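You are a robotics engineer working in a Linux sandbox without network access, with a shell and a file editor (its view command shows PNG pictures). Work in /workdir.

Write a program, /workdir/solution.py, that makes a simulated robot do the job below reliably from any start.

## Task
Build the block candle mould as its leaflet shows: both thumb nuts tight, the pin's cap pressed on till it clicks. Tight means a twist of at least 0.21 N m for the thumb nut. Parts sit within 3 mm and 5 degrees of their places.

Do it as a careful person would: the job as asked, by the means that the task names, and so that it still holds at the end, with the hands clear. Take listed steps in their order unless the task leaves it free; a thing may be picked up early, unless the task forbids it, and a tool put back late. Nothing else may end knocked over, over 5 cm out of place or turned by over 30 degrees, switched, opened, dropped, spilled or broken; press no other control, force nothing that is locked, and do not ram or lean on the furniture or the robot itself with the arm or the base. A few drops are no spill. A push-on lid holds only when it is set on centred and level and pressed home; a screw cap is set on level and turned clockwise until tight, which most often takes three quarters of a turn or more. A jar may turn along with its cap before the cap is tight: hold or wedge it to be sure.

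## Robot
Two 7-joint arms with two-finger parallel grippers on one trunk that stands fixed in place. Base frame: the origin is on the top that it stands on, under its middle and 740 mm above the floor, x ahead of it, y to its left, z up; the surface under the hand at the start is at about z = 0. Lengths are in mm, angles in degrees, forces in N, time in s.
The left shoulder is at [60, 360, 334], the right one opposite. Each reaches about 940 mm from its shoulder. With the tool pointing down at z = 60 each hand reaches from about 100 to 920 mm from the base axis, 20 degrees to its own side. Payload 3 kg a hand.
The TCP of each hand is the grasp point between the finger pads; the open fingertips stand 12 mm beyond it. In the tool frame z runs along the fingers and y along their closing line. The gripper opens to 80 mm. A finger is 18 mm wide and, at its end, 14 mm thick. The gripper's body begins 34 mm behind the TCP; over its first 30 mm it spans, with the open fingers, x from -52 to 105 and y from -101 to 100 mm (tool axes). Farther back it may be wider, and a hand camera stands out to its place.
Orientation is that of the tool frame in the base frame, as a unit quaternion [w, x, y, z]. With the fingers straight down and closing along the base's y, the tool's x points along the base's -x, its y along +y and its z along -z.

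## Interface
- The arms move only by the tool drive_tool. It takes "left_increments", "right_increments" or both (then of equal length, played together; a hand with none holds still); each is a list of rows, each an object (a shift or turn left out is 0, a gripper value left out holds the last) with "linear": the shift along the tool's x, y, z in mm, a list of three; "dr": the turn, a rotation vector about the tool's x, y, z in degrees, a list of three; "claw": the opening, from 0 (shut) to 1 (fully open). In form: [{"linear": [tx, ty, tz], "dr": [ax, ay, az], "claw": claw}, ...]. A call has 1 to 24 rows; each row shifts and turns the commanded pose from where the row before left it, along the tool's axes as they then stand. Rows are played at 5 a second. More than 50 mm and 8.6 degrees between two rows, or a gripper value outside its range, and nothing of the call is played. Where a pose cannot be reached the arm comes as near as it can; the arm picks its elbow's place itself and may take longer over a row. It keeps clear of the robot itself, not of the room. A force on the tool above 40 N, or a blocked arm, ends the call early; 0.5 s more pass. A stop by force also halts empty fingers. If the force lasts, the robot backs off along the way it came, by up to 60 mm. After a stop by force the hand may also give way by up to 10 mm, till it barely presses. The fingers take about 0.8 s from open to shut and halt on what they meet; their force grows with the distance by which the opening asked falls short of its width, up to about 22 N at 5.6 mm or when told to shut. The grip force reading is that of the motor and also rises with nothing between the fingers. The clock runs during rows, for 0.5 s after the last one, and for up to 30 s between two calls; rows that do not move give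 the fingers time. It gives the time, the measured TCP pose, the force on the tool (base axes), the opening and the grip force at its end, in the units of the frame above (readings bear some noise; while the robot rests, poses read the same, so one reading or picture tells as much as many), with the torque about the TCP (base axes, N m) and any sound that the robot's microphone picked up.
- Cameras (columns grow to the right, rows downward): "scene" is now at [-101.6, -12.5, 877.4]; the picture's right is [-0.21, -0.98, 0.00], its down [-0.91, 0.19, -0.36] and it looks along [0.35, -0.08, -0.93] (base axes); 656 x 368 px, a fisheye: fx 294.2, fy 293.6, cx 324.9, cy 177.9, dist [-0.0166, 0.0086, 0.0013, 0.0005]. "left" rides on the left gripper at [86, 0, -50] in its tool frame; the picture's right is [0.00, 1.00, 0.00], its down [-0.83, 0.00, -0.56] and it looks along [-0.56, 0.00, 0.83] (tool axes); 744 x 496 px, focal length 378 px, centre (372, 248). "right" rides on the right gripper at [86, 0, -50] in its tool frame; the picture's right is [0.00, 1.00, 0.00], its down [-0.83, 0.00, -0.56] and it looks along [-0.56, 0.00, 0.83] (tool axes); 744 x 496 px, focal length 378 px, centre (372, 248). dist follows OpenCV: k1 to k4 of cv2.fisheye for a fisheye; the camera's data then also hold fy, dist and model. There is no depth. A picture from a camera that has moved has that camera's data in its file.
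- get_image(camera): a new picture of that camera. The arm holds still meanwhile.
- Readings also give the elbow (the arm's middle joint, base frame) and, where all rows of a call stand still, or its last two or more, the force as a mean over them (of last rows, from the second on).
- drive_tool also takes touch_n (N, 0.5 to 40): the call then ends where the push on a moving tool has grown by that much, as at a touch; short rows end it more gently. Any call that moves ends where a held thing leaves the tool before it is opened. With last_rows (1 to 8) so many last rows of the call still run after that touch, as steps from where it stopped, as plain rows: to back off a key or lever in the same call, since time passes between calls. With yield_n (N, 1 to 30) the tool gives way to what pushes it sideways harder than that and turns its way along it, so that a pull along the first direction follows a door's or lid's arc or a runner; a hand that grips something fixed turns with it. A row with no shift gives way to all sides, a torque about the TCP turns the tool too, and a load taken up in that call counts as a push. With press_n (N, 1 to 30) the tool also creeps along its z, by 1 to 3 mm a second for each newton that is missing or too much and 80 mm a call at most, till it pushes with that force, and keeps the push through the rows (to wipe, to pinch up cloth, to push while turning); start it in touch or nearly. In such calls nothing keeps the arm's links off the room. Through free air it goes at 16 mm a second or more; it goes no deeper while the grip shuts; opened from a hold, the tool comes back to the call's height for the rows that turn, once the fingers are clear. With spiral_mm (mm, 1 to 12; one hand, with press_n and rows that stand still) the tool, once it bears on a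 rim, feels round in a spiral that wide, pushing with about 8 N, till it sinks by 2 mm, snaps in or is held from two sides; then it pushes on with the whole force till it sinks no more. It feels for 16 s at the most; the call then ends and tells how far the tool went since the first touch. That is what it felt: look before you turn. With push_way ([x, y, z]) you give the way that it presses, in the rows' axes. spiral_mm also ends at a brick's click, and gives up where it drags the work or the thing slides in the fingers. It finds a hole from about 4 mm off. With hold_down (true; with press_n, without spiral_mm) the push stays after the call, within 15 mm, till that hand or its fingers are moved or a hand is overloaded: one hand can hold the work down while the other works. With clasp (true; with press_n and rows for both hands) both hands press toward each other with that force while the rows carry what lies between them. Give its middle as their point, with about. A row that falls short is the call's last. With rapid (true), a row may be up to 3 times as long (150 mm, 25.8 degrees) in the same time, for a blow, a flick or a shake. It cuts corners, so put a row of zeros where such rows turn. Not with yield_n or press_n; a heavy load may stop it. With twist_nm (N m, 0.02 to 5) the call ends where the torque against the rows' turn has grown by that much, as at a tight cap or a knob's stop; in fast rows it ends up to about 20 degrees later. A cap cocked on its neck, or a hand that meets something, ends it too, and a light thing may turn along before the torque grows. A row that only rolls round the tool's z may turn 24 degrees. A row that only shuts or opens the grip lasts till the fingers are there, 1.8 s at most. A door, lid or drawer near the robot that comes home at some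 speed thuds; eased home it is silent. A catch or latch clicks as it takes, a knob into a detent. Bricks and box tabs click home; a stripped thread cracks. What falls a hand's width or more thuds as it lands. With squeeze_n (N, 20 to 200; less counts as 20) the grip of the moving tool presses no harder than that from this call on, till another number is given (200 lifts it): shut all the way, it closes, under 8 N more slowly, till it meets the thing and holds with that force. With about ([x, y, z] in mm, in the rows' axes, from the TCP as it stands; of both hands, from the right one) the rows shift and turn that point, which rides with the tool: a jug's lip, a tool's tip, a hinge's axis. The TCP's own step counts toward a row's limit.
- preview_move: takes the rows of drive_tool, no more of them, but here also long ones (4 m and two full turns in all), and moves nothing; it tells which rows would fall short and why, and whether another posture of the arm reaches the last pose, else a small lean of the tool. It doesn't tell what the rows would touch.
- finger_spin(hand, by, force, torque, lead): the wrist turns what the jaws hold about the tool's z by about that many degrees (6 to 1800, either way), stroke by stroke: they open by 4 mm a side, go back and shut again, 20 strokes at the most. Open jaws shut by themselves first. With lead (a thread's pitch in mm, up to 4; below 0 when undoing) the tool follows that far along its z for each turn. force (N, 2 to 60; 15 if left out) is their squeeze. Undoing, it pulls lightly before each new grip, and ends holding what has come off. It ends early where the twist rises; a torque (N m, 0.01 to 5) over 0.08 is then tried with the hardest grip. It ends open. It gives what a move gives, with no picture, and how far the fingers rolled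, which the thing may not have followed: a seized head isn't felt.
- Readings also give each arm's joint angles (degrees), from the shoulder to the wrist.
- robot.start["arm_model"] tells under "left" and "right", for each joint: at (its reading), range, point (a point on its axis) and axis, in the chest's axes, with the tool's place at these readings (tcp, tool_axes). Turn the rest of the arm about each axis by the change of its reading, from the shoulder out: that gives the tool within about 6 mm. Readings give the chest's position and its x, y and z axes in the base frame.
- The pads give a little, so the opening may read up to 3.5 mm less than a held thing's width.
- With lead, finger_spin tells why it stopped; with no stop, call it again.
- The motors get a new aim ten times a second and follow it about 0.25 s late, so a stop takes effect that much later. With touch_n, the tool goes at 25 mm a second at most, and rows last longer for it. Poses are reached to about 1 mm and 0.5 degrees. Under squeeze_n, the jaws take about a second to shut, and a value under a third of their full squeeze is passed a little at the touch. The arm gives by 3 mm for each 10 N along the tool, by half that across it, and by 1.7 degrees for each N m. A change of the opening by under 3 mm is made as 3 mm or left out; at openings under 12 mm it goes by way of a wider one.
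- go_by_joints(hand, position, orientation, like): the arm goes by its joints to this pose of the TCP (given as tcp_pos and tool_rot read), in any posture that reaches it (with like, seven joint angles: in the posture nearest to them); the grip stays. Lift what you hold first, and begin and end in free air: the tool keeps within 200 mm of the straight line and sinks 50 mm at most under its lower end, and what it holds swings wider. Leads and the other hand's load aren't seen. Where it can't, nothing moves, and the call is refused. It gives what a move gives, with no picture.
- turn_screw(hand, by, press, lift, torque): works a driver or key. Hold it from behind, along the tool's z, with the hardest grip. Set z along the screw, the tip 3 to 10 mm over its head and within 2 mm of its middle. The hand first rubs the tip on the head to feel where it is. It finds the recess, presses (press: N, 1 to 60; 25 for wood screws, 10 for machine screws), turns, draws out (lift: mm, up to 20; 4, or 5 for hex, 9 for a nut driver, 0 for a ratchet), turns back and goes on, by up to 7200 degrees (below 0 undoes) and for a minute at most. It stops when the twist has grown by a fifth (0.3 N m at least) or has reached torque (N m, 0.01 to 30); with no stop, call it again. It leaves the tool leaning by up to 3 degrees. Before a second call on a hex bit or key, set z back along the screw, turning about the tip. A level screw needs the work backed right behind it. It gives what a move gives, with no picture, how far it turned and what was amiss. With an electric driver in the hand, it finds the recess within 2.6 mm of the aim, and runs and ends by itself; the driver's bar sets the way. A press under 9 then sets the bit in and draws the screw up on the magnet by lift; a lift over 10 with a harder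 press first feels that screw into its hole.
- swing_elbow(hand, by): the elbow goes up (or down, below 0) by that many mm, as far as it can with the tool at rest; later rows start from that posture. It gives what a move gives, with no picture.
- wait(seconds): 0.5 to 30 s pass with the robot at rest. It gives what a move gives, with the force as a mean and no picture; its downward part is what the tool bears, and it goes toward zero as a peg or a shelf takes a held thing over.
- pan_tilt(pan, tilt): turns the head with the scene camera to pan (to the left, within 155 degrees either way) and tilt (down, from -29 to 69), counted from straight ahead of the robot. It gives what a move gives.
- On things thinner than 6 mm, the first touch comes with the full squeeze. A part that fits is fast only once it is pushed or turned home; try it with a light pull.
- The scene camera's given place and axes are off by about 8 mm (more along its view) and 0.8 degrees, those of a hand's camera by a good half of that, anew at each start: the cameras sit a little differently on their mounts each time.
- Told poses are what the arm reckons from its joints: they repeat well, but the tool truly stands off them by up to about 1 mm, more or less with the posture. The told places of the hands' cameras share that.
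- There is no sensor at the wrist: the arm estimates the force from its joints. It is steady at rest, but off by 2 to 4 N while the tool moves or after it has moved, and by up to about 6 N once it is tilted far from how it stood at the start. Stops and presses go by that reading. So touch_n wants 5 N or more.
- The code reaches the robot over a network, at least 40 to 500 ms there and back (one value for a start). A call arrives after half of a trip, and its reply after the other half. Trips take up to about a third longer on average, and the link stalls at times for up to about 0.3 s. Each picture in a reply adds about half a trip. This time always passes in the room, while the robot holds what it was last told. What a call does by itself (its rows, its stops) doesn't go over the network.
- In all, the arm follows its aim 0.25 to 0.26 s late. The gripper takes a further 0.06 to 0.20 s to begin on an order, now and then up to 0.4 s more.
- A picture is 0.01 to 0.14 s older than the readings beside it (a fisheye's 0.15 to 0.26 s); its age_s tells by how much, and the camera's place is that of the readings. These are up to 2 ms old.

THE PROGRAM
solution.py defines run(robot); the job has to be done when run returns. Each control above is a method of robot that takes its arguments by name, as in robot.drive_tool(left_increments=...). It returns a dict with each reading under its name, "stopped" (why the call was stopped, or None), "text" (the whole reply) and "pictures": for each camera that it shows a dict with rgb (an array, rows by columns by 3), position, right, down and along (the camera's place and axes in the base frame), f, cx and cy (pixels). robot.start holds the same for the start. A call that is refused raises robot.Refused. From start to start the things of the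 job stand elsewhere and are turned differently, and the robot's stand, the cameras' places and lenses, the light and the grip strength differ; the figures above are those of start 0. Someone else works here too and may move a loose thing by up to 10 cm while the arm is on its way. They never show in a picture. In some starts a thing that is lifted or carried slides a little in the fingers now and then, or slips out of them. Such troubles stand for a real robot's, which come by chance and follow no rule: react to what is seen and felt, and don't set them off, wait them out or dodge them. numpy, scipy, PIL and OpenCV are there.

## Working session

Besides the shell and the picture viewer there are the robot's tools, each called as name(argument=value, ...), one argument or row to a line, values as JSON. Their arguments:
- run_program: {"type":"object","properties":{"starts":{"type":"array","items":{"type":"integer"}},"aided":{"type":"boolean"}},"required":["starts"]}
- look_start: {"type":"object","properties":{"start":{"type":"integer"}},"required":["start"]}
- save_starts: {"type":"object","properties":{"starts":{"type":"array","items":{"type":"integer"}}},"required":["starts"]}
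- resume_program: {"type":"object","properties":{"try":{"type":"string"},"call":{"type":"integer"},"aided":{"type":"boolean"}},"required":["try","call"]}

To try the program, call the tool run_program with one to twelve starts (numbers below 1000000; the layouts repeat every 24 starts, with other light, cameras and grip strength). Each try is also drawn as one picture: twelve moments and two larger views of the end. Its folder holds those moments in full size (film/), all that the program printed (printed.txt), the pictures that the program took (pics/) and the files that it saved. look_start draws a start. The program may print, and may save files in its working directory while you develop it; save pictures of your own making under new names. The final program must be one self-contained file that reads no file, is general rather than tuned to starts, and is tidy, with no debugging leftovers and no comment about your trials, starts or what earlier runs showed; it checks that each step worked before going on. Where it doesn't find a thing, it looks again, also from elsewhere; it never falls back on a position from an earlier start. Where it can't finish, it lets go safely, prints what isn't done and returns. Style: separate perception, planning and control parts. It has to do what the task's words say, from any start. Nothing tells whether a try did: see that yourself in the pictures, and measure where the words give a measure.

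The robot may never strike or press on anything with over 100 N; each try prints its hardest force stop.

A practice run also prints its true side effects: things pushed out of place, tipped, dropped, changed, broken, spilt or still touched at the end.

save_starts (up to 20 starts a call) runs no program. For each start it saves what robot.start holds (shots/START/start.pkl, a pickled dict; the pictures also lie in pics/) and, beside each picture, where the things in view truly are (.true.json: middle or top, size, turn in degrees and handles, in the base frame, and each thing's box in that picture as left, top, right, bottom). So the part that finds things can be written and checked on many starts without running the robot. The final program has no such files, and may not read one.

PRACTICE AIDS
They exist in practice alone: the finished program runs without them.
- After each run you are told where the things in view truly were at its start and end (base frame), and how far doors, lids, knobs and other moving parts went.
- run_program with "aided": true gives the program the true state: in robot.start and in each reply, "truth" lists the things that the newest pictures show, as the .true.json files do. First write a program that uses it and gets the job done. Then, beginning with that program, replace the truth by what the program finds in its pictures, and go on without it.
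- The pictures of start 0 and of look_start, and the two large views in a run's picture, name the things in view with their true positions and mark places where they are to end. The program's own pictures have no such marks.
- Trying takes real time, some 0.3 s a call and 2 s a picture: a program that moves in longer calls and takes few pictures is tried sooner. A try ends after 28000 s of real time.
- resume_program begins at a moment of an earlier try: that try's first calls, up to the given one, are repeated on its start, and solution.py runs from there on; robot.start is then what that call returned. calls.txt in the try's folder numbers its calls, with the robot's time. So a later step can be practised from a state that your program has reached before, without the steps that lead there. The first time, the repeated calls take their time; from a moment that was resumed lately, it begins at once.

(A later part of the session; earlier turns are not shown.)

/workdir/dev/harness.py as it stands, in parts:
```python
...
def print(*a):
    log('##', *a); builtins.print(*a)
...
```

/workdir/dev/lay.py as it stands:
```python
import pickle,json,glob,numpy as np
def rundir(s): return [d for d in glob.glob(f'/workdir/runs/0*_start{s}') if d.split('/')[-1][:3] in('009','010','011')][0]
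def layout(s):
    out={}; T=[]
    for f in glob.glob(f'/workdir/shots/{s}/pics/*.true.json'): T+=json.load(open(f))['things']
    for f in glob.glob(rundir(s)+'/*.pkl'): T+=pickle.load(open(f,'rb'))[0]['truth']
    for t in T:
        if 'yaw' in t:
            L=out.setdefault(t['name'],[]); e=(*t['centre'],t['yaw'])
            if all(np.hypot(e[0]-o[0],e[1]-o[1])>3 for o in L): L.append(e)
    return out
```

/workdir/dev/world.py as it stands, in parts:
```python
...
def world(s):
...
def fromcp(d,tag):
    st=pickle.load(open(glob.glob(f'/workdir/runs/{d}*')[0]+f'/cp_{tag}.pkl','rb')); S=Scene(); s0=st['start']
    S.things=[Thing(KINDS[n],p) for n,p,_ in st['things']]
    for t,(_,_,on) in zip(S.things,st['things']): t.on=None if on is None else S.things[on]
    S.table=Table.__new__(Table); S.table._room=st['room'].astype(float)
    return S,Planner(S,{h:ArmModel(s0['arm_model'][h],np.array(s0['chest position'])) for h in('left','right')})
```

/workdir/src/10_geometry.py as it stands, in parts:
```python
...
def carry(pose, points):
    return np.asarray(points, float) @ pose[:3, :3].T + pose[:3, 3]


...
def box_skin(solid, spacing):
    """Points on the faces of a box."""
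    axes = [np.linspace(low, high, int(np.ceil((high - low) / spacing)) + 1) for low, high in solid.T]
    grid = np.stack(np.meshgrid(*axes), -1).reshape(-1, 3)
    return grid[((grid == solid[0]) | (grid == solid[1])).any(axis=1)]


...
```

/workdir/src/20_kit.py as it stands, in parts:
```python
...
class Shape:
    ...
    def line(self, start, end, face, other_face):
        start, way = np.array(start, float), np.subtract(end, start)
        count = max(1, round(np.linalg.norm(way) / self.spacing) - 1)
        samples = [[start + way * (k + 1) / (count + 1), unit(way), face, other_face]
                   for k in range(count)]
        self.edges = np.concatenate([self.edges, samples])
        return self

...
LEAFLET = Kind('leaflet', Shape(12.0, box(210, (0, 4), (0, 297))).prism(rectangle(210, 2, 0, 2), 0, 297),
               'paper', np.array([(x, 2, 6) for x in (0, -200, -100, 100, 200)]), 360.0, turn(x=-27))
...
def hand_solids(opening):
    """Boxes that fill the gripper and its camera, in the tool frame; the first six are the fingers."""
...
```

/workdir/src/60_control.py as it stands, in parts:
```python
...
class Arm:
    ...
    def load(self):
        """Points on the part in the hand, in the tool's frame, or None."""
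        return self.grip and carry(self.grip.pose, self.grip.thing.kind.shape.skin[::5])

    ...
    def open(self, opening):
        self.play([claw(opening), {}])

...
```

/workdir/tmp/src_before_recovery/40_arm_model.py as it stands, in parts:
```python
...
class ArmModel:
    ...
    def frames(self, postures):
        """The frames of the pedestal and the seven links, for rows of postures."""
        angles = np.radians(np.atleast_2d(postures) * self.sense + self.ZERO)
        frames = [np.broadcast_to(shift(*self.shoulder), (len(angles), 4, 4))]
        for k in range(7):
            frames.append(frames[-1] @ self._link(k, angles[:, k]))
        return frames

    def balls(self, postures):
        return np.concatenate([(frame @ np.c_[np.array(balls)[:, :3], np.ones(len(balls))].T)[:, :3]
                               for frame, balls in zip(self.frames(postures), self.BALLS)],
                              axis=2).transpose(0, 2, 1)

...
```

View /workdir/runs/037_start31/film.png

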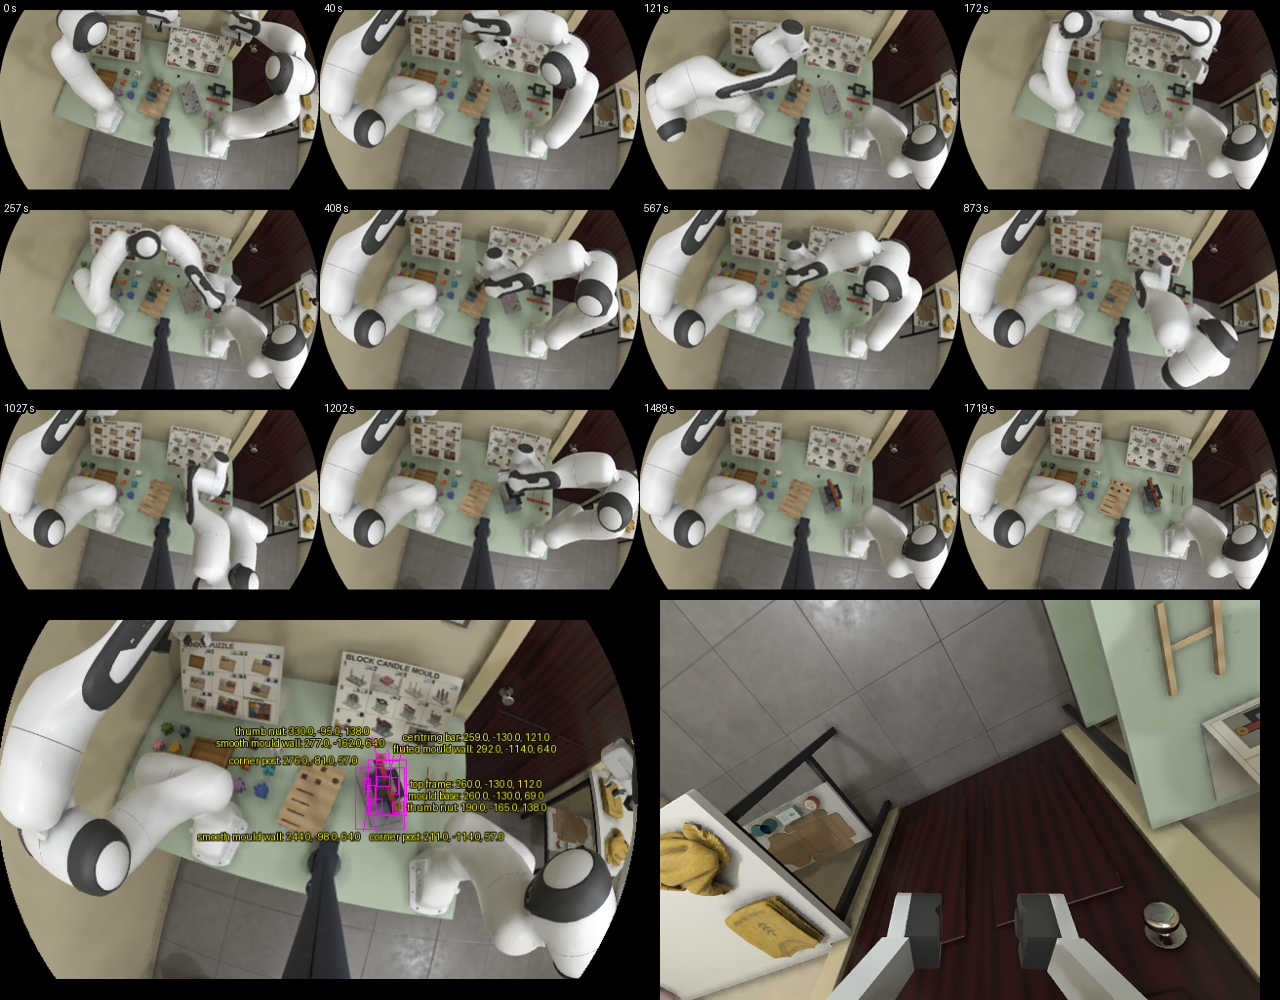

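```bash
cd /workdir && cat dev/env.py dev/world.py | head -80; sed -n 968,970p runs/037_start31/log.txt | cut -c1-700; sed -n 1273,1276p runs/037_start31/log.txt | cut -c1-700
```

```text
import glob,pickle,time,json,sys
for f in sorted(glob.glob('/workdir/src/*.py')): exec(compile(open(f).read(),f,'exec'))
exec(open('/workdir/dev/lay.py').read())
np.set_printoptions(linewidth=200,suppress=True,precision=2)
def cam_of(p):
    T=np.eye(4); T[:3,:3]=Rotation.from_matrix(np.c_[p['right'],p['down'],p['along']]).as_matrix(); T[:3,3]=p['position']; return T
NOM=shift(86,0,-50); NOM[:3,:3]=np.array([[0,1,0],[-.829,0,-.559],[-.559,0,.829]]).T
def mkview(r,corr=np.zeros(6),opening=80):
    p=list(r['pictures'].values())[0]; return View(p,cam_of(p)@inverse(NOM),NOM@nudge(corr),opening)
def draw(view,items,scale=1,crop=None,blockers=(),gain=1.2):
    """items: (shape,pose); crop=(world point, half size px)"""
    if crop is None: M=np.array([[scale,0,(scale-1)/2],[0,scale,(scale-1)/2]],float); size=(int(744*scale),int(496*scale))
    else:
        c=view.pixels(np.array(crop[0],float)); h=crop[1]; M=np.array([[scale,0,-(c[0]-h)*scale],[0,scale,-(c[1]-h)*scale]]); size=(int(2*h*scale),)*2
    im=cv2.warpAffine(np.clip(view.rgb[:,:,::-1]*gain,0,255).astype(np.uint8),M,size,flags=cv2.INTER_CUBIC)
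    for (sh,pose),col in zip(items,itertools.cycle([(0,0,255),(0,255,0),(255,0,0),(0,255,255),(255,0,255)])):
        P,_=view.outline(sh,pose,blockers)
        for p in view.pixels(carry(pose,P))@M[:,:2].T+M[:,2]: cv2.circle(im,(int(p[0]*16),int(p[1]*16)),12,col,-1,cv2.LINE_AA,4)
    return np.ascontiguousarray(im[::-1,::-1])
def grid(ims,cols,out='/workdir/tmp/m.png'):
    h=max(i.shape[0] for i in ims); w=max(i.shape[1] for i in ims)
    ims=[cv2.copyMakeBorder(i,0,h-i.shape[0],0,w-i.shape[1],0) for i in ims]; ims+=[ims[0]*0]*(-len(ims)%cols)
    cv2.imwrite(out,np.vstack([np.hstack(ims[i:i+cols]) for i in range(0,len(ims),cols)]))
def log(*a): pass
exec(open('/workdir/dev/env.py').read())
LL=pickle.load(open('/workdir/dev/layouts.pkl','rb'))
def world(s):
    L=LL[s]; S=Scene(); st=pickle.load(open(f'/workdir/shots/{s}/start.pkl','rb'))
    M={h:ArmModel(st['arm_model'][h],np.array(st['chest position'])) for h in('left','right')}
    for n,k in {'mould base':BASE,'top frame':FRAME,'centring bar':BAR,'mould pad':PAD,'thumb nut':NUT,'pin cap':CAP}.items():
        for e in L[n]: S.things.append(Thing(k,upright(*e[:2],0,e[3])@k.rest))
    for e in L['mould leaflet']+L.get('puzzle leaflet',[(L['mould leaflet'][0][0],L['mould leaflet'][0][1]+560,0,-90)]): S.things.append(Thing(LEAFLET,upright(*e[:2],0,e[3])@shift(y=-96)@LEAFLET.rest))
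    P=np.array(L['corner post']); rack=Thing(RACK,upright(*P[:,:2].mean(0),0,P[0,3])@shift(26.5,-78.5)); S.things.append(rack)
    for i,sl in enumerate(rack_slots(rack)):
        if i<5 or i in(5,7,10,12): S.things.append(Thing(sl.kind,sl.place,rack))
    S.table=Table([mkview(pickle.load(open(rundir(s)+f'/{o}.pkl','rb'))[0]) for o in('o1','o2')])
    return S,Planner(S,M)
def pitch_of(hold): return round(np.degrees(np.arcsin(np.clip(-hold.pose[2,0],-1,1))))
KINDS = {k.name: k for k in (BASE, RACK, REST, LEAFLET, PAD, PIN, POST, FLUTED_WALL, SMOOTH_WALL, FRAME, BAR, NUT, CAP)}
def fromcp(d,tag):
    st=pickle.load(open(glob.glob(f'/workdir/runs/{d}*')[0]+f'/cp_{tag}.pkl','rb')); S=Scene(); s0=st['start']
    S.things=[Thing(KINDS[n],p) for n,p,_ in st['things']]
    for t,(_,_,on) in zip(S.things,st['things']): t.on=None if on is None else S.things[on]
    S.table=Table.__new__(Table); S.table._room=st['room'].astype(float)
    return S,Planner(S,{h:ArmModel(s0['arm_model'][h],np.array(s0['chest position'])) for h in('left','right')})
520 1135s go_by r 0  p [ 460.3 -155.3  486.6] z [-0.07  0.69] F [-2.1  0.2 -0.8] M [ 0.04 -0.37  0.16] w 33.7 [ 27 -26 -13 130  39  72  81]  
521 1137s go_by r 0  p [ 627.8 -323.4  402.5] z [0.15 0.57] F [-3.5  1.2 -0.3] M [-0.11 -0.47 -0.14] w 33.7 [ 47  -3 -52 115  37  65  82] stopped (right hand): the force on the tool passed its limit at 40 N (the readings are from after the stop); the commanded pose is now the measured one stops so far: 1, the hardest at 40 N | stopped (right hand): the force on the tool passed its limit at 40 N (the readings are from after the stop); the commanded pose is now the measured one
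## Trouble: the right arm was stopped: stopped (right hand): the force on the tool passed its limit at 40 N (the readings are from after the stop); the commanded pose is now the measured one.
697 1524s go_by r 0  p [ 529.7 -538.6  273.9] z [ 0.52 -0.58] F [-2.5  1.  -0.9] M [-0.14 -0.21 -0.02] w 25.2 [  85   27 -112  143 -106   -2  -93]  stops so far: 1, the hardest at 40 N
698 1526s go_by r 0  p [ 660.6 -580.4  359.5] z [ 0.43 -0.73] F [-1.6  1.6 -2.3] M [-0.26 -0.22 -0.14] w 25.2 [  60   16  -81  123  -67   24 -129]  stops so far: 1, the hardest at 40 N
699 1528s go_by r 0  p [ 651.7 -523.1  325.2] z [ 0.42 -0.59] F [-1.7 -0.7 -0.2] M [ 0.01 -0.14 -0.17] w 25.2 [  57    6  -71  127  -62   27 -128] stopped (right hand): the force on the tool passed its limit at 57 N (the readings are from after the stop); the commanded pose is now the measured one stops so far: 2, the hardest at 57 N | stopped (right hand): the force on the tool passed its limit at 57 N (the readings are from after the stop); the commanded pose is now the measured one
## Trouble: the right arm was stopped: stopped (right hand): the force on the tool passed its limit at 57 N (the readings are from after the stop); the commanded pose is now the measured one.
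```

```bash
cd /workdir && cat > tmp/q1.py <<'E'
exec(open('/workdir/dev/world.py').read())
S,P=fromcp('037_start31','9')
m=P.models['right']
for q in ([27,-26,-13,130,39,72,81],[47,-3,-52,115,37,65,82],[60,16,-81,123,-67,24,-129],[57,6,-71,127,-62,27,-128]):
    b=m.balls(np.array(q,float))[0]; T=m.frames(np.array(q,float))[-1][0]
    i=np.argmax(b[:,0]+m.RADII); sk=np.concatenate([carry(T,box_skin(s,20)) for s in hand_solids(33)])
    print(T[:3,3], 'max x ball', (b[:,0]+m.RADII).max(), m.LINK_OF[i], b[i], 'hand', sk[sk[:,0].argmax()], 'low', sk[sk[:,2].argmin()])
for t in S.things:
    if t.kind is LEAFLET: print(carry(t.pose,t.kind.shape.corners))
E
OMP_NUM_THREADS=1 python3 tmp/q1.py; ls runs/037_start31/film; python3 - <<'E'
import pickle
L=pickle.load(open('/workdir/dev/layouts.pkl','rb'))
for s in range(24): print(s, L[s].get('mould leaflet'), L[s].get('puzzle leaflet'))
E
```

```text
[ 461.02 -154.54  483.05] max x ball 575.88435536063 7 [ 544.88 -174.66  527.66] hand [ 571.18 -221.41  551.52] low [ 432.05 -158.43  465.71]
[ 629.78 -321.46  404.84] max x ball 732.6240052246754 7 [ 701.62 -369.61  448.99] hand [ 726.6  -346.3   447.86] low [ 600.41 -314.84  389.07]
[ 659.05 -582.39  357.76] max x ball 734.3109793177574 7 [ 708.31 -526.45  444.89] hand [ 745.18 -531.89  432.57] low [ 660.65 -491.63  297.76]
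[ 652.09 -521.78  324.33] max x ball 725.8027896184626 7 [ 699.8  -487.52  422.81] hand [ 736.88 -489.94  410.14] low [ 654.24 -419.58  287.01]
[[ 481.06   82.35    1.43]
 [ 616.39   86.15  265.78]
 [ 498.03 -337.3    -1.21]
 [ 633.35 -333.49  263.14]
 [ 484.62   82.5    -0.39]
 [ 619.95   86.31  263.95]
 [ 501.58 -337.15   -3.04]
 [ 636.91 -333.34  261.31]]
[[460.68 697.29   0.17]
 [595.83 696.27 264.63]
 [458.15 277.3   -0.17]
 [593.3  276.27 264.3 ]
 [464.24 697.27  -1.65]
 [599.39 696.25 262.81]
 [461.71 277.28  -1.99]
 [596.86 276.25 262.47]]
00_0s.png
01_40s.png
02_121s.png
03_172s.png
04_257s.png
05_408s.png
06_567s.png
07_873s.png
08_1027s.png
09_1202s.png
10_1489s.png
11_1719s.png
0 [(634.0, -180.0, 133.0, -88.0)] None
1 [(630.0, -443.0, 133.0, -87.0)] None
2 [(628.0, -55.0, 133.0, -92.0)] None
3 [(608, -95, 133, -94)] None
4 [(619.0, -409.0, 133.0, -87.0)] None
5 [(624.0, -208.0, 133.0, -93.0)] None
6 [(604.0, -55.0, 133.0, -86.0)] None
7 [(584.0, -124.0, 133.0, -87.0)] None
8 [(560, -150, 133, -90)] None
9 [(639.0, -115.0, 133.0, -92.0)] None
10 [(636.0, -467.0, 133.0, -89.0)] [(604.0, 190.0, 133.0, -90.0)]
11 [(600.0, -229.0, 133.0, -93.0)] None
12 [(607.0, -305.0, 133.0, -86.0)] None
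13 [(565.0, -19.0, 133.0, -89.0)] None
14 [(640.0, -68.0, 133.0, -89.0)] None
15 [(615.0, -412.0, 133.0, -94.0)] [(604.0, 190.0, 133.0, -90.0)]
16 [(627.0, -244.0, 133.0, -91.0)] None
17 [(601.0, -212.0, 133.0, -95.0)] None
18 [(594.0, -104.0, 133.0, -93.0)] None
19 [(618.0, -142.0, 133.0, -95.0)] None
20 [(631.0, -337.0, 133.0, -86.0)] [(604.0, 190.0, 133.0, -90.0)]
21 [(614.0, -367.0, 133.0, -95.0)] [(604.0, 190.0, 133.0, -90.0)]
22 [(602.0, 7.0, 133.0, -86.0)] None
23 [(614.0, -164.0, 133.0, -90.0)] None
```

```bash
cd /workdir && ls shots | tr '\n' ' '; python3 - <<'E'
import cv2,numpy as np,glob
ims=[cv2.imread(glob.glob(f'/workdir/shots/{s}/pics/*scene.png')[0]) for s in range(24)]
ims=[cv2.resize(i,(492,276),interpolation=cv2.INTER_AREA) for i in ims]
for k,i in enumerate(ims): cv2.putText(i,str(k),(4,20),0,0.7,(0,255,255),2)
cv2.imwrite('/workdir/tmp/m.png',np.vstack([np.hstack(ims[i:i+4]) for i in range(0,24,4)]))
E
```

```text
0 1 10 11 12 13 14 15 16 17 18 19 2 20 21 22 23 3 4 5 6 7 8 9 
```

View /workdir/tmp/m.png

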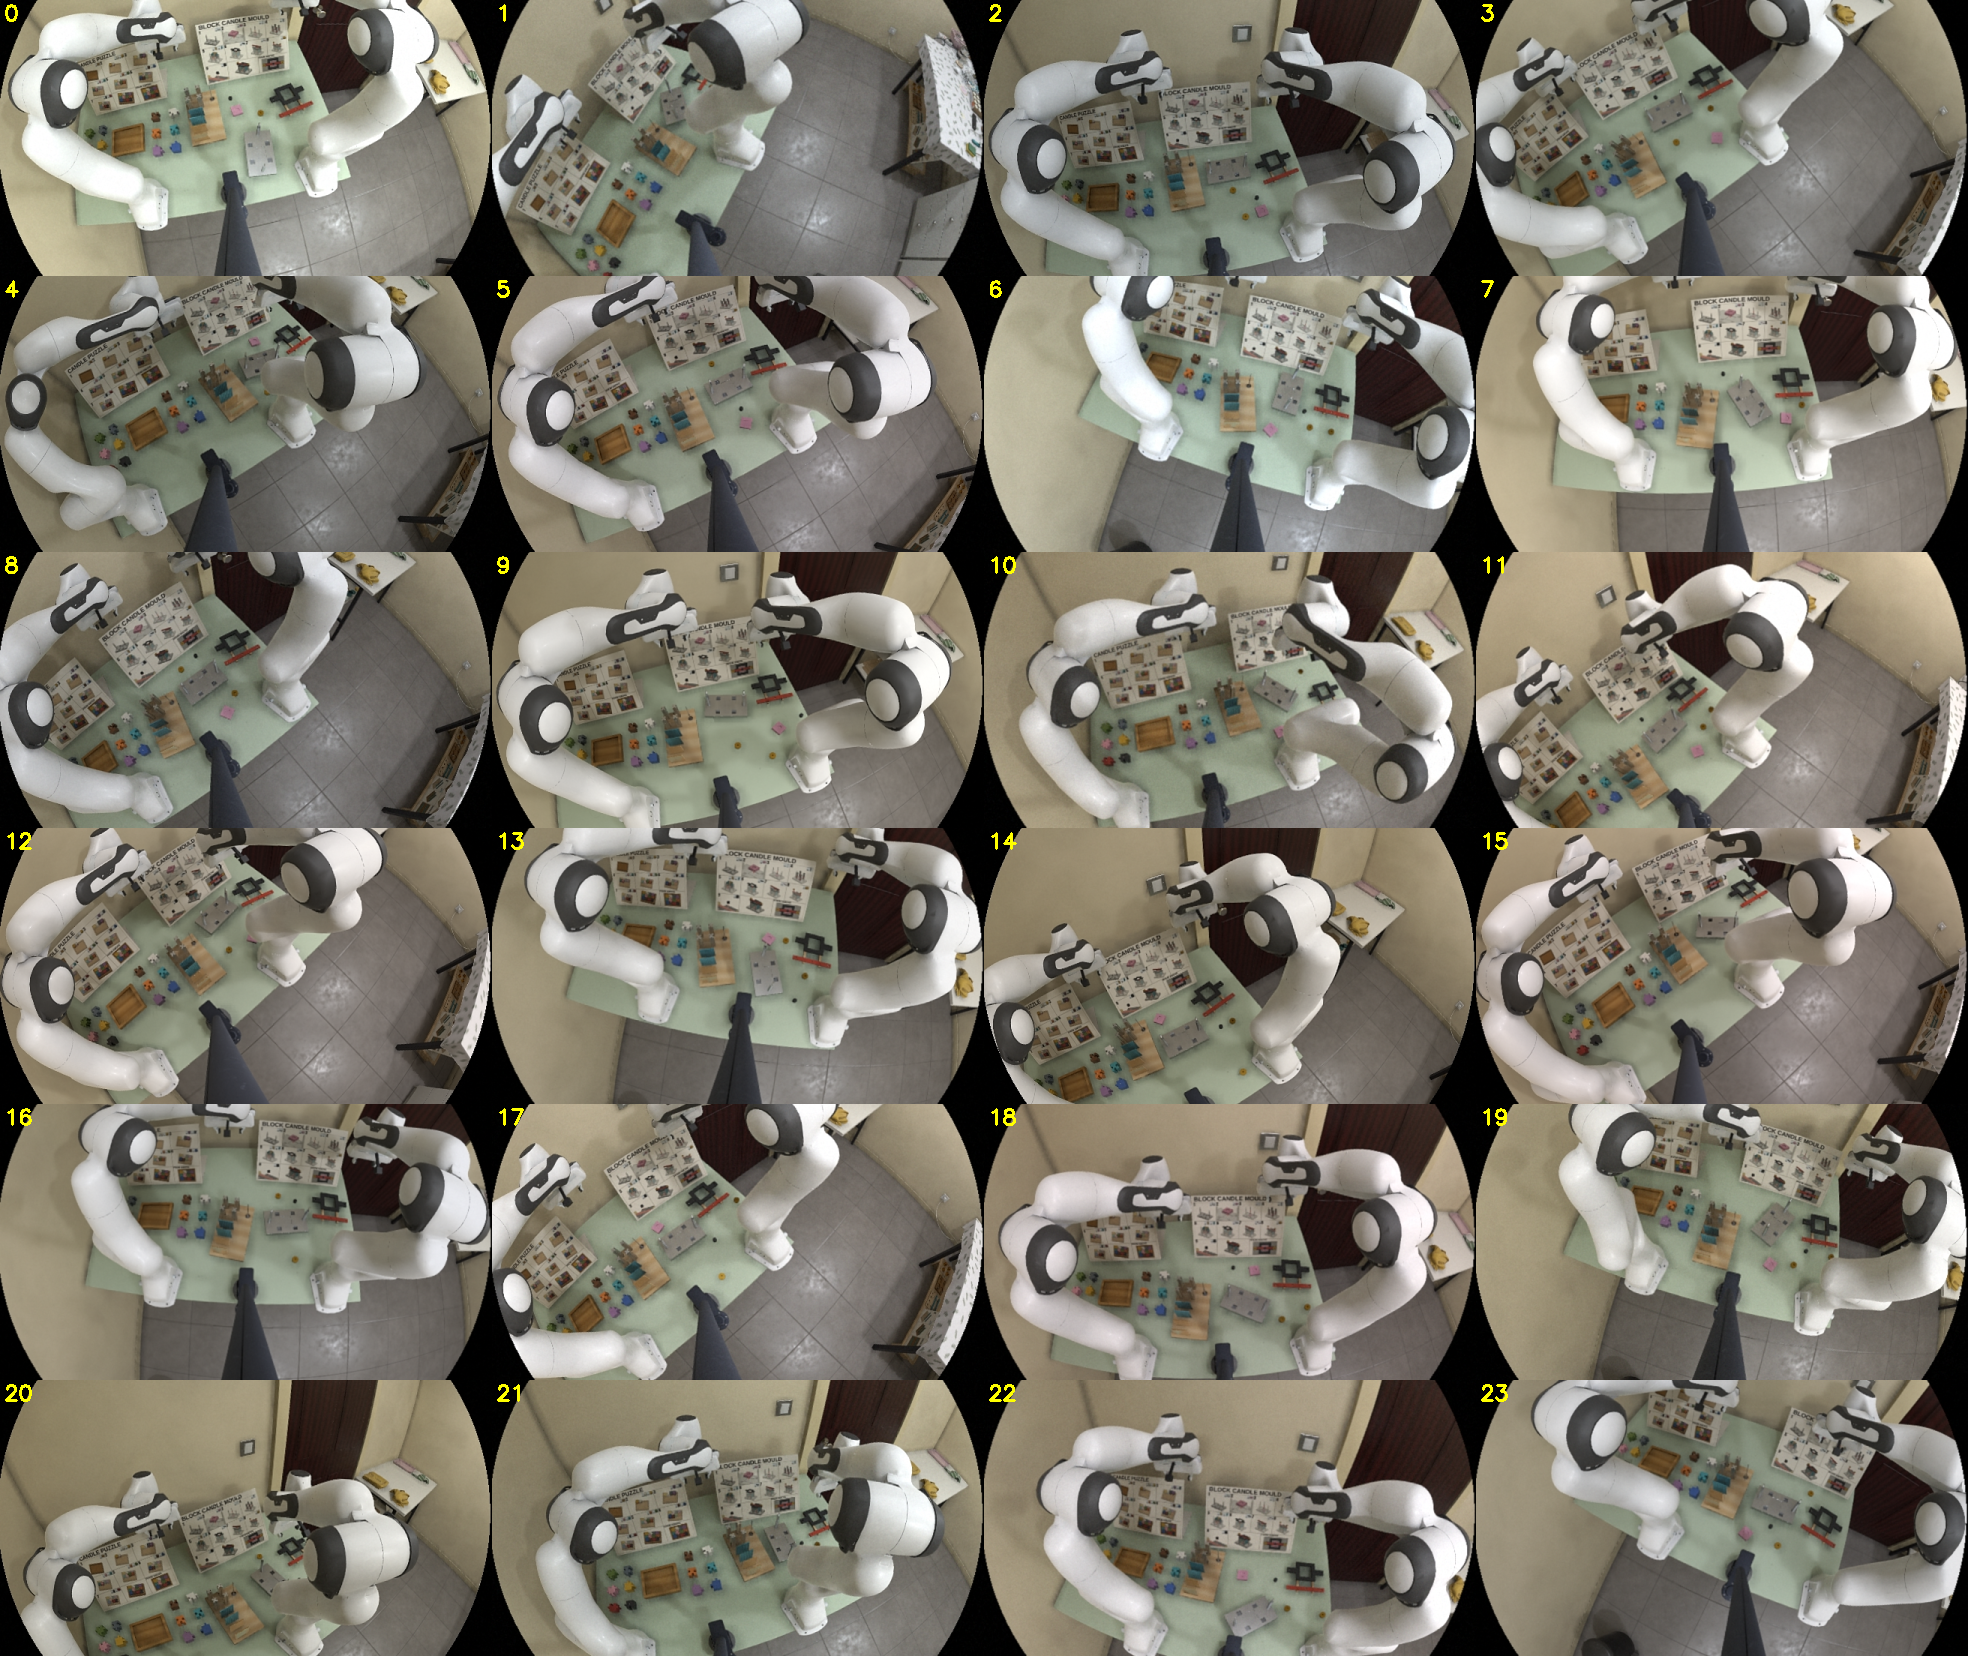

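```bash
cd /workdir && cat > tmp/q2.py <<'E'
import pickle,cv2,numpy as np
out=[]
for s in (1,4,10,15,20,8,13,7):
    st=pickle.load(open(f'/workdir/shots/{s}/start.pkl','rb')); p=st['pictures']['scene']
    xs=np.arange(900,-300,-3.); ys=np.arange(1000,-900,-3.)
    X,Y=np.meshgrid(xs,ys,indexing='ij'); P=np.dstack([X,Y,0*X]).reshape(-1,3)-p['position']
    L=P@np.c_[p['right'],p['down'],p['along']]
    r=np.hypot(L[:,0],L[:,1]); th=np.arctan2(r,L[:,2]); k=p['dist']; td=th*(1+k[0]*th**2+k[1]*th**4+k[2]*th**6+k[3]*th**8)
    u=p['f']*td*L[:,0]/r+p['cx']; v=p.get('fy',p['f'])*td*L[:,1]/r+p['cy']
    im=cv2.remap(p['rgb'][:,:,::-1].copy(),u.reshape(X.shape).astype('f'),v.reshape(X.shape).astype('f'),1)
    for x in (720,): cv2.line(im,(0,int((900-x)/3)),(999,int((900-x)/3)),(0,0,255),1)
    for y in (560,): cv2.line(im,(int((1000-y)/3),0),(int((1000-y)/3),999),(0,0,255),1)
    cv2.putText(im,str(s),(4,20),0,0.7,(0,255,255),2); out.append(im)
cv2.imwrite('/workdir/tmp/m.png',np.vstack([np.hstack(out[i:i+2]) for i in range(0,8,2)]))
E
python3 tmp/q2.py
```

```text
(no output)
```

View /workdir/tmp/m.png

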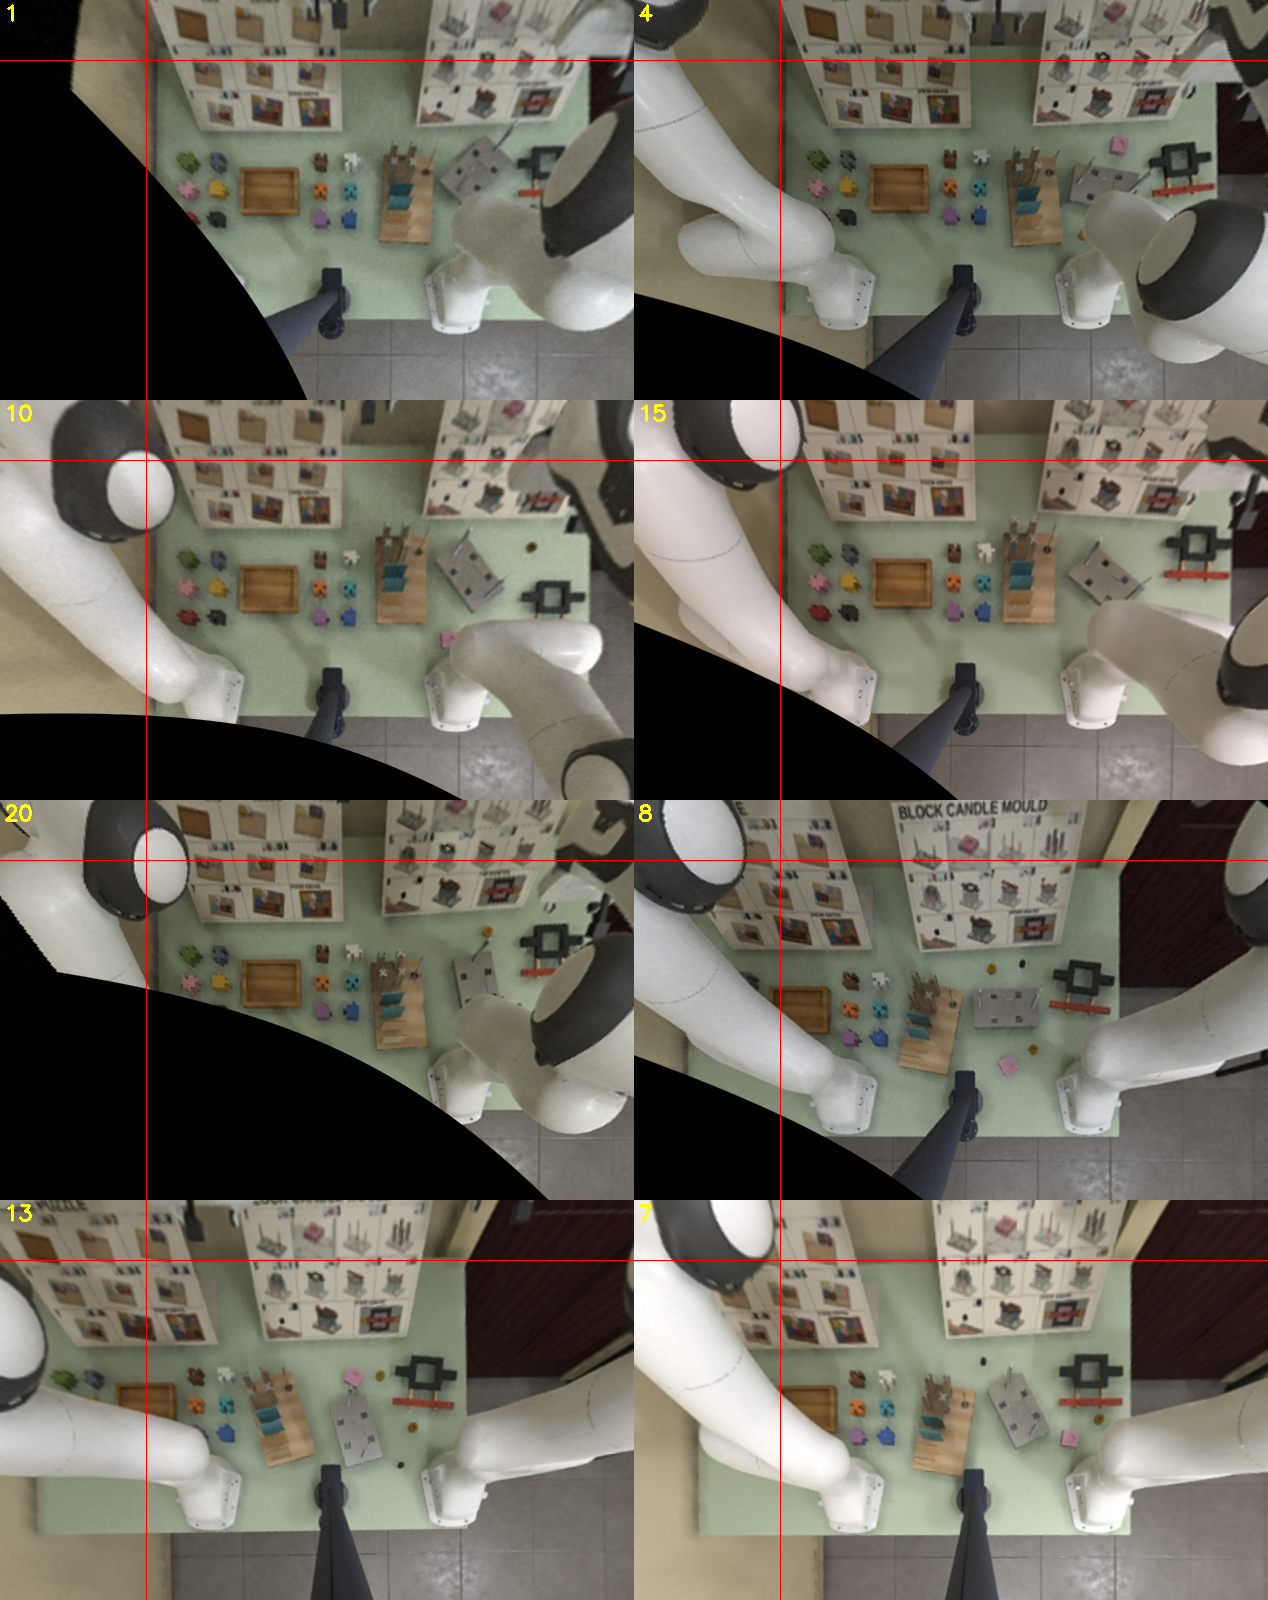

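```bash
cd /workdir && grep -n "previ\|^MOVE\|^## \|REFUSED" runs/037_start31/log.txt | cut -c1-330 | head -40; grep -n -A75 "^MOVE cap" runs/037_start31/log.txt | cut -c1-200 | grep -v "track.*\(base\|cap \[[0-9]*\] \)" | tail -42
```

```text
61:MOVE pad left at [15.    0.   20.39] lean 30 drop 0 cost 8.7 to [ 259.63 -129.56   17.  ] base
114:79 preview_move left hand would fall short: row 2, 3, 4 (row 2: the arm would meet the robot's body; short by 26.0 mm and 0.0 degrees; another posture of the arm reaches the last pose)
115:## Trouble: the left arm would fall short on its way down.
116:MOVE pad left at [15.    0.   20.39] lean 30 drop 0 cost 9.3 to [ 259.63 -129.56   17.  ] base
120:83 preview_move left hand would fall short: row 2, 3, 4 (row 2: the arm would meet the robot's body; short by 26.0 mm and 0.0 degrees; another posture of the arm reaches the last pose)
121:## Trouble: the left arm would fall short on its way down.
122:MOVE pad left at [15.    0.   20.39] lean 30 drop 0 cost 10.0 to [ 259.63 -129.56   17.  ] base
126:87 preview_move left hand would fall short: row 2, 3, 4 (row 2: the arm would meet the robot's body; short by 26.0 mm and 0.0 degrees; another posture of the arm reaches the last pose)
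127:## Trouble: the left arm would fall short on its way down.
128:MOVE pad left at [15.    0.   20.39] lean 30 drop 0 cost 10.7 to [ 259.63 -129.56   17.  ] base
132:91 preview_move left hand would fall short: row 2, 3, 4 (row 2: the arm would meet the robot's body; short by 25.0 mm and 0.0 degrees; another posture of the arm reaches the last pose)
133:## Trouble: the left arm would fall short on its way down.
134:MOVE pad left at [15.    0.   20.39] lean 30 drop 0 cost 11.4 to [ 259.63 -129.56   17.  ] base
136:## Trouble: there is no free way for the left arm.
137:MOVE pad left at [15.    0.   20.39] lean 30 drop 0 cost 12.0 to [ 259.63 -129.56   17.  ] base
139:## Trouble: there is no free way for the left arm.
140:MOVE pad left at [15.    0.   20.39] lean 30 drop 0 cost 12.6 to [ 259.63 -129.56   17.  ] base
146:99 preview_move left hand would fall short: row 2, 3, 4 (row 2: the arm would meet the robot's body; short by 26.0 mm and 0.0 degrees; another posture of the arm reaches the last pose)
147:## Trouble: the left arm would fall short on its way down.
148:MOVE pad left at [15.   -0.   19.42] lean 15 drop 0 cost 13.5 to [ 420. -180.    0.] None
152:103 preview_move every row is in reach
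173:118 preview_move every row is in reach
186:MOVE pad right at [-15.     0.    20.39] lean 30 drop 0 cost 4.0 to [ 259.63 -129.56   17.  ] base
195:136 preview_move every row is in reach
216:REFUSED go_by_joints {'hand': 'right', 'position': [379.05387291296796, -19.651291684478714, 294.01670720612015], 'orientation': [0.12766839216772327, 0.9028985162206399, -0.29885436239102914, 0.2813558620816824], 'like': [8.173449251240022, -10.608693208054568, 49.09237580913605, 135.02423520530985, -31.45368386453727, 62.1
221:153 preview_move every row is in reach
261:MOVE pin right at [  0.   0. 110.] lean 0 drop 0 cost 2.1 to [ 260.12 -130.43   25.59] base
265:173 preview_move every row is in reach
291:188 preview_move every row is in reach
337:MOVE post left at [ 0.  0. 89.] lean 0 drop 0 cost 2.4 to [ 243.44 -177.59    6.75] base
343:213 preview_move every row is in reach
369:228 preview_move every row is in reach
406:MOVE post right at [ 0.  0. 89.] lean 0 drop 0 cost 1.0 to [ 308.53 -146.64    6.36] base
412:252 preview_move every row is in reach
438:267 preview_move every row is in reach
480:MOVE post right at [ 0.  0. 89.] lean 0 drop 0 cost 0.7 to [276.46 -81.31   6.4 ] base
485:293 preview_move every row is in reach
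509:307 preview_move every row is in reach
551:MOVE post left at [ 0.  0. 89.] lean 0 drop 0 cost 2.5 to [ 211.8  -113.4     6.51] base
557:330 preview_move every row is in reach
1385-760 1640s drive r 5  p [410.6 -28.1  79.6] z [ 0.   -0.01] F [-1.   0.2 -0.6] M [ 0.03 -0.2   0.13] w 17.0   stops so far: 2, the hardest at 57 N
1386-761 1644s drive r 14  p [410.  -28.8 330.7] z [0. 0.] F [-0.3  0.5 -0.6] M [ 0.11 -0.11  0.07] w 17.0 [ 40 -11   3 131   1  60  42]  stops so far: 2, the hardest at 57 N
1387-762 image right
1389-763 1648s go_by r 0  p [ 259.9 -130.7  330.1] z [-0. -0.] F [-0.3  0.2  0.7] M [0.14 0.   0.09] w 17.0 [-16 -76  50 154  48  93 -23]  stops so far: 2, the hardest at 57 N
1390-764 1648s drive r 1  p [ 259.8 -130.6  330.2] z [-0. -0.] F [-0.4  0.3  0.8] M [ 0.12 -0.01  0.09] w 17.0   stops so far: 2, the hardest at 57 N
1391-765 preview_move every row is in reach
1392-766 image right
1395-   track 474 pin [766] d [-0.07 -0.06 -0.01  0.02 -0.81 -0.  ] z 26.0 sup 0.71 21
1396-   track 475 pin [766] d [-0.24 -0.18 -0.2  -0.04 -0.69  0.  ] z 25.8 sup 0.73 22
1397-767 1653s drive r 11  p [ 259.4 -129.3  213.5] z [0. 0.] F [-1.8 -0.7 -0.3] M [ 0.1  -0.29  0.15] w 17.0 [-13 -74  68 164  65  80 -25]  stops so far: 2, the hardest at 57 N
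1398-768 1655s drive r 4  p [ 246.9 -105.2  214.5] z [0. 0.] F [-0.1 -1.6 -0.1] M [ 0.19 -0.17  0.02] w 17.0   stops so far: 2, the hardest at 57 N
1399-769 image right
1401-770 1658s drive r 7  p [ 271.6 -155.3  214.5] z [ 0. -0.] F [-1.1 -0.1 -0.9] M [-0.11 -0.12  0.11] w 17.0 [-16 -74  67 166  64  80 -28]  stops so far: 2, the hardest at 57 N
1402-771 image right
1404-772 1660s drive r 4  p [ 259.2 -130.3  213.2] z [-0.01  0.  ] F [ 0.6 -1.4 -1.3] M [ 0.19 -0.22  0.07] w 17.0   stops so far: 2, the hardest at 57 N
1405-773 image right
1408-  SLID [ 0.25  0.15 -0.05 -0.03 -3.51 -0.  ]
1410-   track 481 pin [769, 771, 766, 773] d [ 0.53 -0.13 -0.11  0.24 -1.03 -0.  ] z 25.4 sup 0.73 104
1411-   track 482 pin [769, 771, 766, 773] d [ 1.   -0.01 -1.    0.29 -1.02 -0.  ] z 24.5 sup 0.79 104
1412-774 1667s drive r 8  p [ 258.8 -129.7  172.8] z [-0.05 -0.03] F [-2.  -1.2 -0.4] M [ 0.32 -0.29  0.2 ] w 17.0 [-17 -70  76 164  70  78 -26]  stops so far: 2, the hardest at 57 N
1413-775 image right
1416-  SLID [ 0.15 -0.19 -0.31  0.04 -0.33  0.  ]
1419-   track 487 pin [769, 771, 766, 773, 775] d [ 0.54 -0.09 -0.12  0.22 -1.03 -0.  ] z 25.4 sup 0.75 124
1420-   track 488 pin [769, 771, 766, 773, 775] d [ 1.21  0.09 -1.15  0.31 -1.06 -0.  ] z 24.4 sup 0.79 124
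1421-776 1675s drive r 3  p [ 259.  -129.6  164.1] z [-0.06 -0.03] F [-3.9 -0.1  0.8] M [ 0.13 -0.53  0.15] w 17.0   stops so far: 2, the hardest at 57 N
1422-777 image right
1426-   track 492 pin [769, 771, 773, 775, 777] d [ 0.6  -0.16 -0.12  0.16 -0.94 -0.  ] z 25.5 sup 0.77 115
1427-   track 493 pin [769, 771, 773, 775, 777] d [ 1.51  0.16 -1.21  0.31 -1.06 -0.  ] z 24.5 sup 0.86 118
1428-778 1682s drive r 4  p [ 258.9 -130.4  159. ] z [-0.06 -0.03] F [-2.5 -0.6  0.1] M [ 0.29 -0.44  0.1 ] w 17.0   stops so far: 2, the hardest at 57 N
1429-779 1684s drive r 5  p [ 258.6 -129.5  158.9] z [-0.06 -0.04] F [-1.   0.4  0.5] M [ 0.06 -0.3   0.11] w 16.6   stops so far: 2, the hardest at 57 N
1430-780 1686s drive r 5  p [ 258.1 -130.7  158.6] z [-0.06 -0.04] F [-0.9 -0.7 -1.4] M [ 0.13 -0.16  0.23] w 16.6   stops so far: 2, the hardest at 57 N
1431-781 1688s drive r 5  p [ 258.9 -129.7  159.7] z [-0.06 -0.03] F [-1.8 -0.2 -1.5] M [ 0.05 -0.3   0.12] w 16.6   stops so far: 2, the hardest at 57 N
1432-782 1690s drive r 5  p [ 258.4 -130.2  158.7] z [-0.06 -0.03] F [-1.4 -0.7  0.9] M [ 0.11 -0.21  0.13] w 16.6   stops so far: 2, the hardest at 57 N
1433-783 1692s drive r 5  p [ 258.2 -130.1  160.1] z [-0.06 -0.04] F [-1.2  0.7  0.6] M [-0.04 -0.34  0.07] w 16.6   stops so far: 2, the hardest at 57 N
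1434-784 1694s drive r 5  p [ 258.9 -129.7  158.8] z [-0.06 -0.03] F [-2.  -1.8  1.4] M [ 0.3  -0.27  0.15] w 16.6   stops so far: 2, the hardest at 57 N
1435-785 1695s drive r 3  p [ 259.  -129.6  153.1] z [-0.06 -0.03] F [-1.1  0.3 -0.4] M [-0.02 -0.19  0.04] w 16.6   stops so far: 2, the hardest at 57 N
1436-  probe short -0.1
1437-786 1697s drive r 3 {'touch_n': 7} p [ 259.3 -129.5  150.3] z [-0.06 -0.03] F [-0.9 -0.8  4.4] M [ 0.21 -0.35  0.15] w 16.6  stopped in row 3 (right hand): the force on the tool changed by as muc
1438-  down 0.6
1439-787 1698s drive r 1  p [ 258.7 -129.8  150.5] z [-0.06 -0.03] F [-1.1 -0.4  4.5] M [ 0.16 -0.33  0.12] w 16.6   stops so far: 2, the hardest at 57 N
1440-788 1699s drive r 1  p [ 259.1 -129.6  150.2] z [-0.06 -0.03] F [-1.1 -0.4  6. ] M [ 0.2  -0.33  0.12] w 16.6   stops so far: 2, the hardest at 57 N
1441-789 1700s drive r 1  p [ 259.3 -130.2  149.5] z [-0.06 -0.03] F [-1.9 -1.1  8.1] M [ 0.23 -0.26  0.12] w 16.6   stops so far: 2, the hardest at 57 N
```

```bash
cd /workdir && grep -n -B12 "post is not seen" runs/037_start34/log.txt | cut -c1-200 | head -70
```

```text
278-   track 75 cap [164, 167] d [ 0.29  0.29  0.34 -0.    0.    0.  ] z 0.3 sup 0.86 101
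279-   track 76 post [164, 167] d [-0.21 -2.64  0.37  0.01  0.    0.15] z 0.4 sup 0.49 305
280-   track 77 post [164, 167] d [ 4.32 -7.84  0.14 -0.   -0.02 23.53] z 0.1 sup 0.66 246
281-  MOVED post [ 4.32 -7.84  0.14 -0.   -0.02 23.53]
282-MOVE post right at [ 0.  0. 89.] lean 0 drop 0 cost 1.8 to [ 356.16 -448.34    7.98] base
283-168 355s drive r 2  p [390.3 -59.3 509.9] z [-0.56  0.  ] F [ 0.4  0.4 -0.1] M [-0.07  0.09  0.06] w 34.1   
284-169 358s go_by r 0  p [ 473.9 -598.   330. ] z [ 0. -0.] F [-0.5  0.  -0.5] M [-0.01 -0.06  0.02] w 34.1 [-24 -12  -6 132  -1  60 -52]  
285-170 359s drive r 1  p [ 474.1 -597.7  330.1] z [ 0. -0.] F [-0.4  0.  -0.6] M [-0.01 -0.05  0.02] w 34.1   
286-171 preview_move every row is in reach
287-172 image right
288-   track 78 post [172] d [-0.21 -2.28  0.04  0.   -0.    0.38] z 0.0 sup 0.41 176
289-   track 79 post [172] d [-0.88 -2.79  0.01 -0.01 -0.01 30.88] z 0.0 sup 0.51 210
290:## Trouble: the post is not seen where it should be.
--
305-   track 87 nut [176, 179] d [-0.38 -0.11  0.09 -0.   -0.    0.  ] z 0.1 sup 0.94 72
306-   track 88 cap [176, 179] d [ 0.02  0.23  0.43 -0.    0.   -0.  ] z 0.4 sup 0.92 101
307-   track 89 post [176, 179] d [-0.78  0.56 -0.05  0.   -0.    0.68] z -0.0 sup 0.57 246
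308-   track 90 post [176, 179] d [-2.26 -2.46 -0.11 -0.01 -0.01 12.66] z -0.1 sup 0.58 253
309-MOVE post right at [ 0.  0. 89.] lean 0 drop 0 cost 1.8 to [ 355.96 -448.41    7.73] base
310-180 374s drive r 2  p [390.6 -58.9 509.5] z [-0.56  0.  ] F [ 1.2  0.3 -0.9] M [-0.04 -0.03 -0.05] w 34.1   
311-181 377s go_by r 0  p [ 473.5 -597.   329.9] z [ 0. -0.] F [ 1.2  0.5 -0.9] M [-0.05  0.12 -0.05] w 34.1 [-27 -12  -3 132  -1  60  36]  
312-182 378s drive r 1  p [ 473.6 -597.1  329.8] z [0. 0.] F [ 1.2  0.6 -0.6] M [-0.09  0.13 -0.07] w 34.1   
313-183 preview_move every row is in reach
314-184 image right
315-   track 91 post [184] d [ 1.25  0.09  0.01 -0.    0.01 -0.21] z 0.0 sup 0.52 176
316-   track 92 post [184] d [ 0.41 -3.45 -0.05 -0.01 -0.   -8.19] z -0.1 sup 0.56 192
317:## Trouble: the post is not seen where it should be.
```

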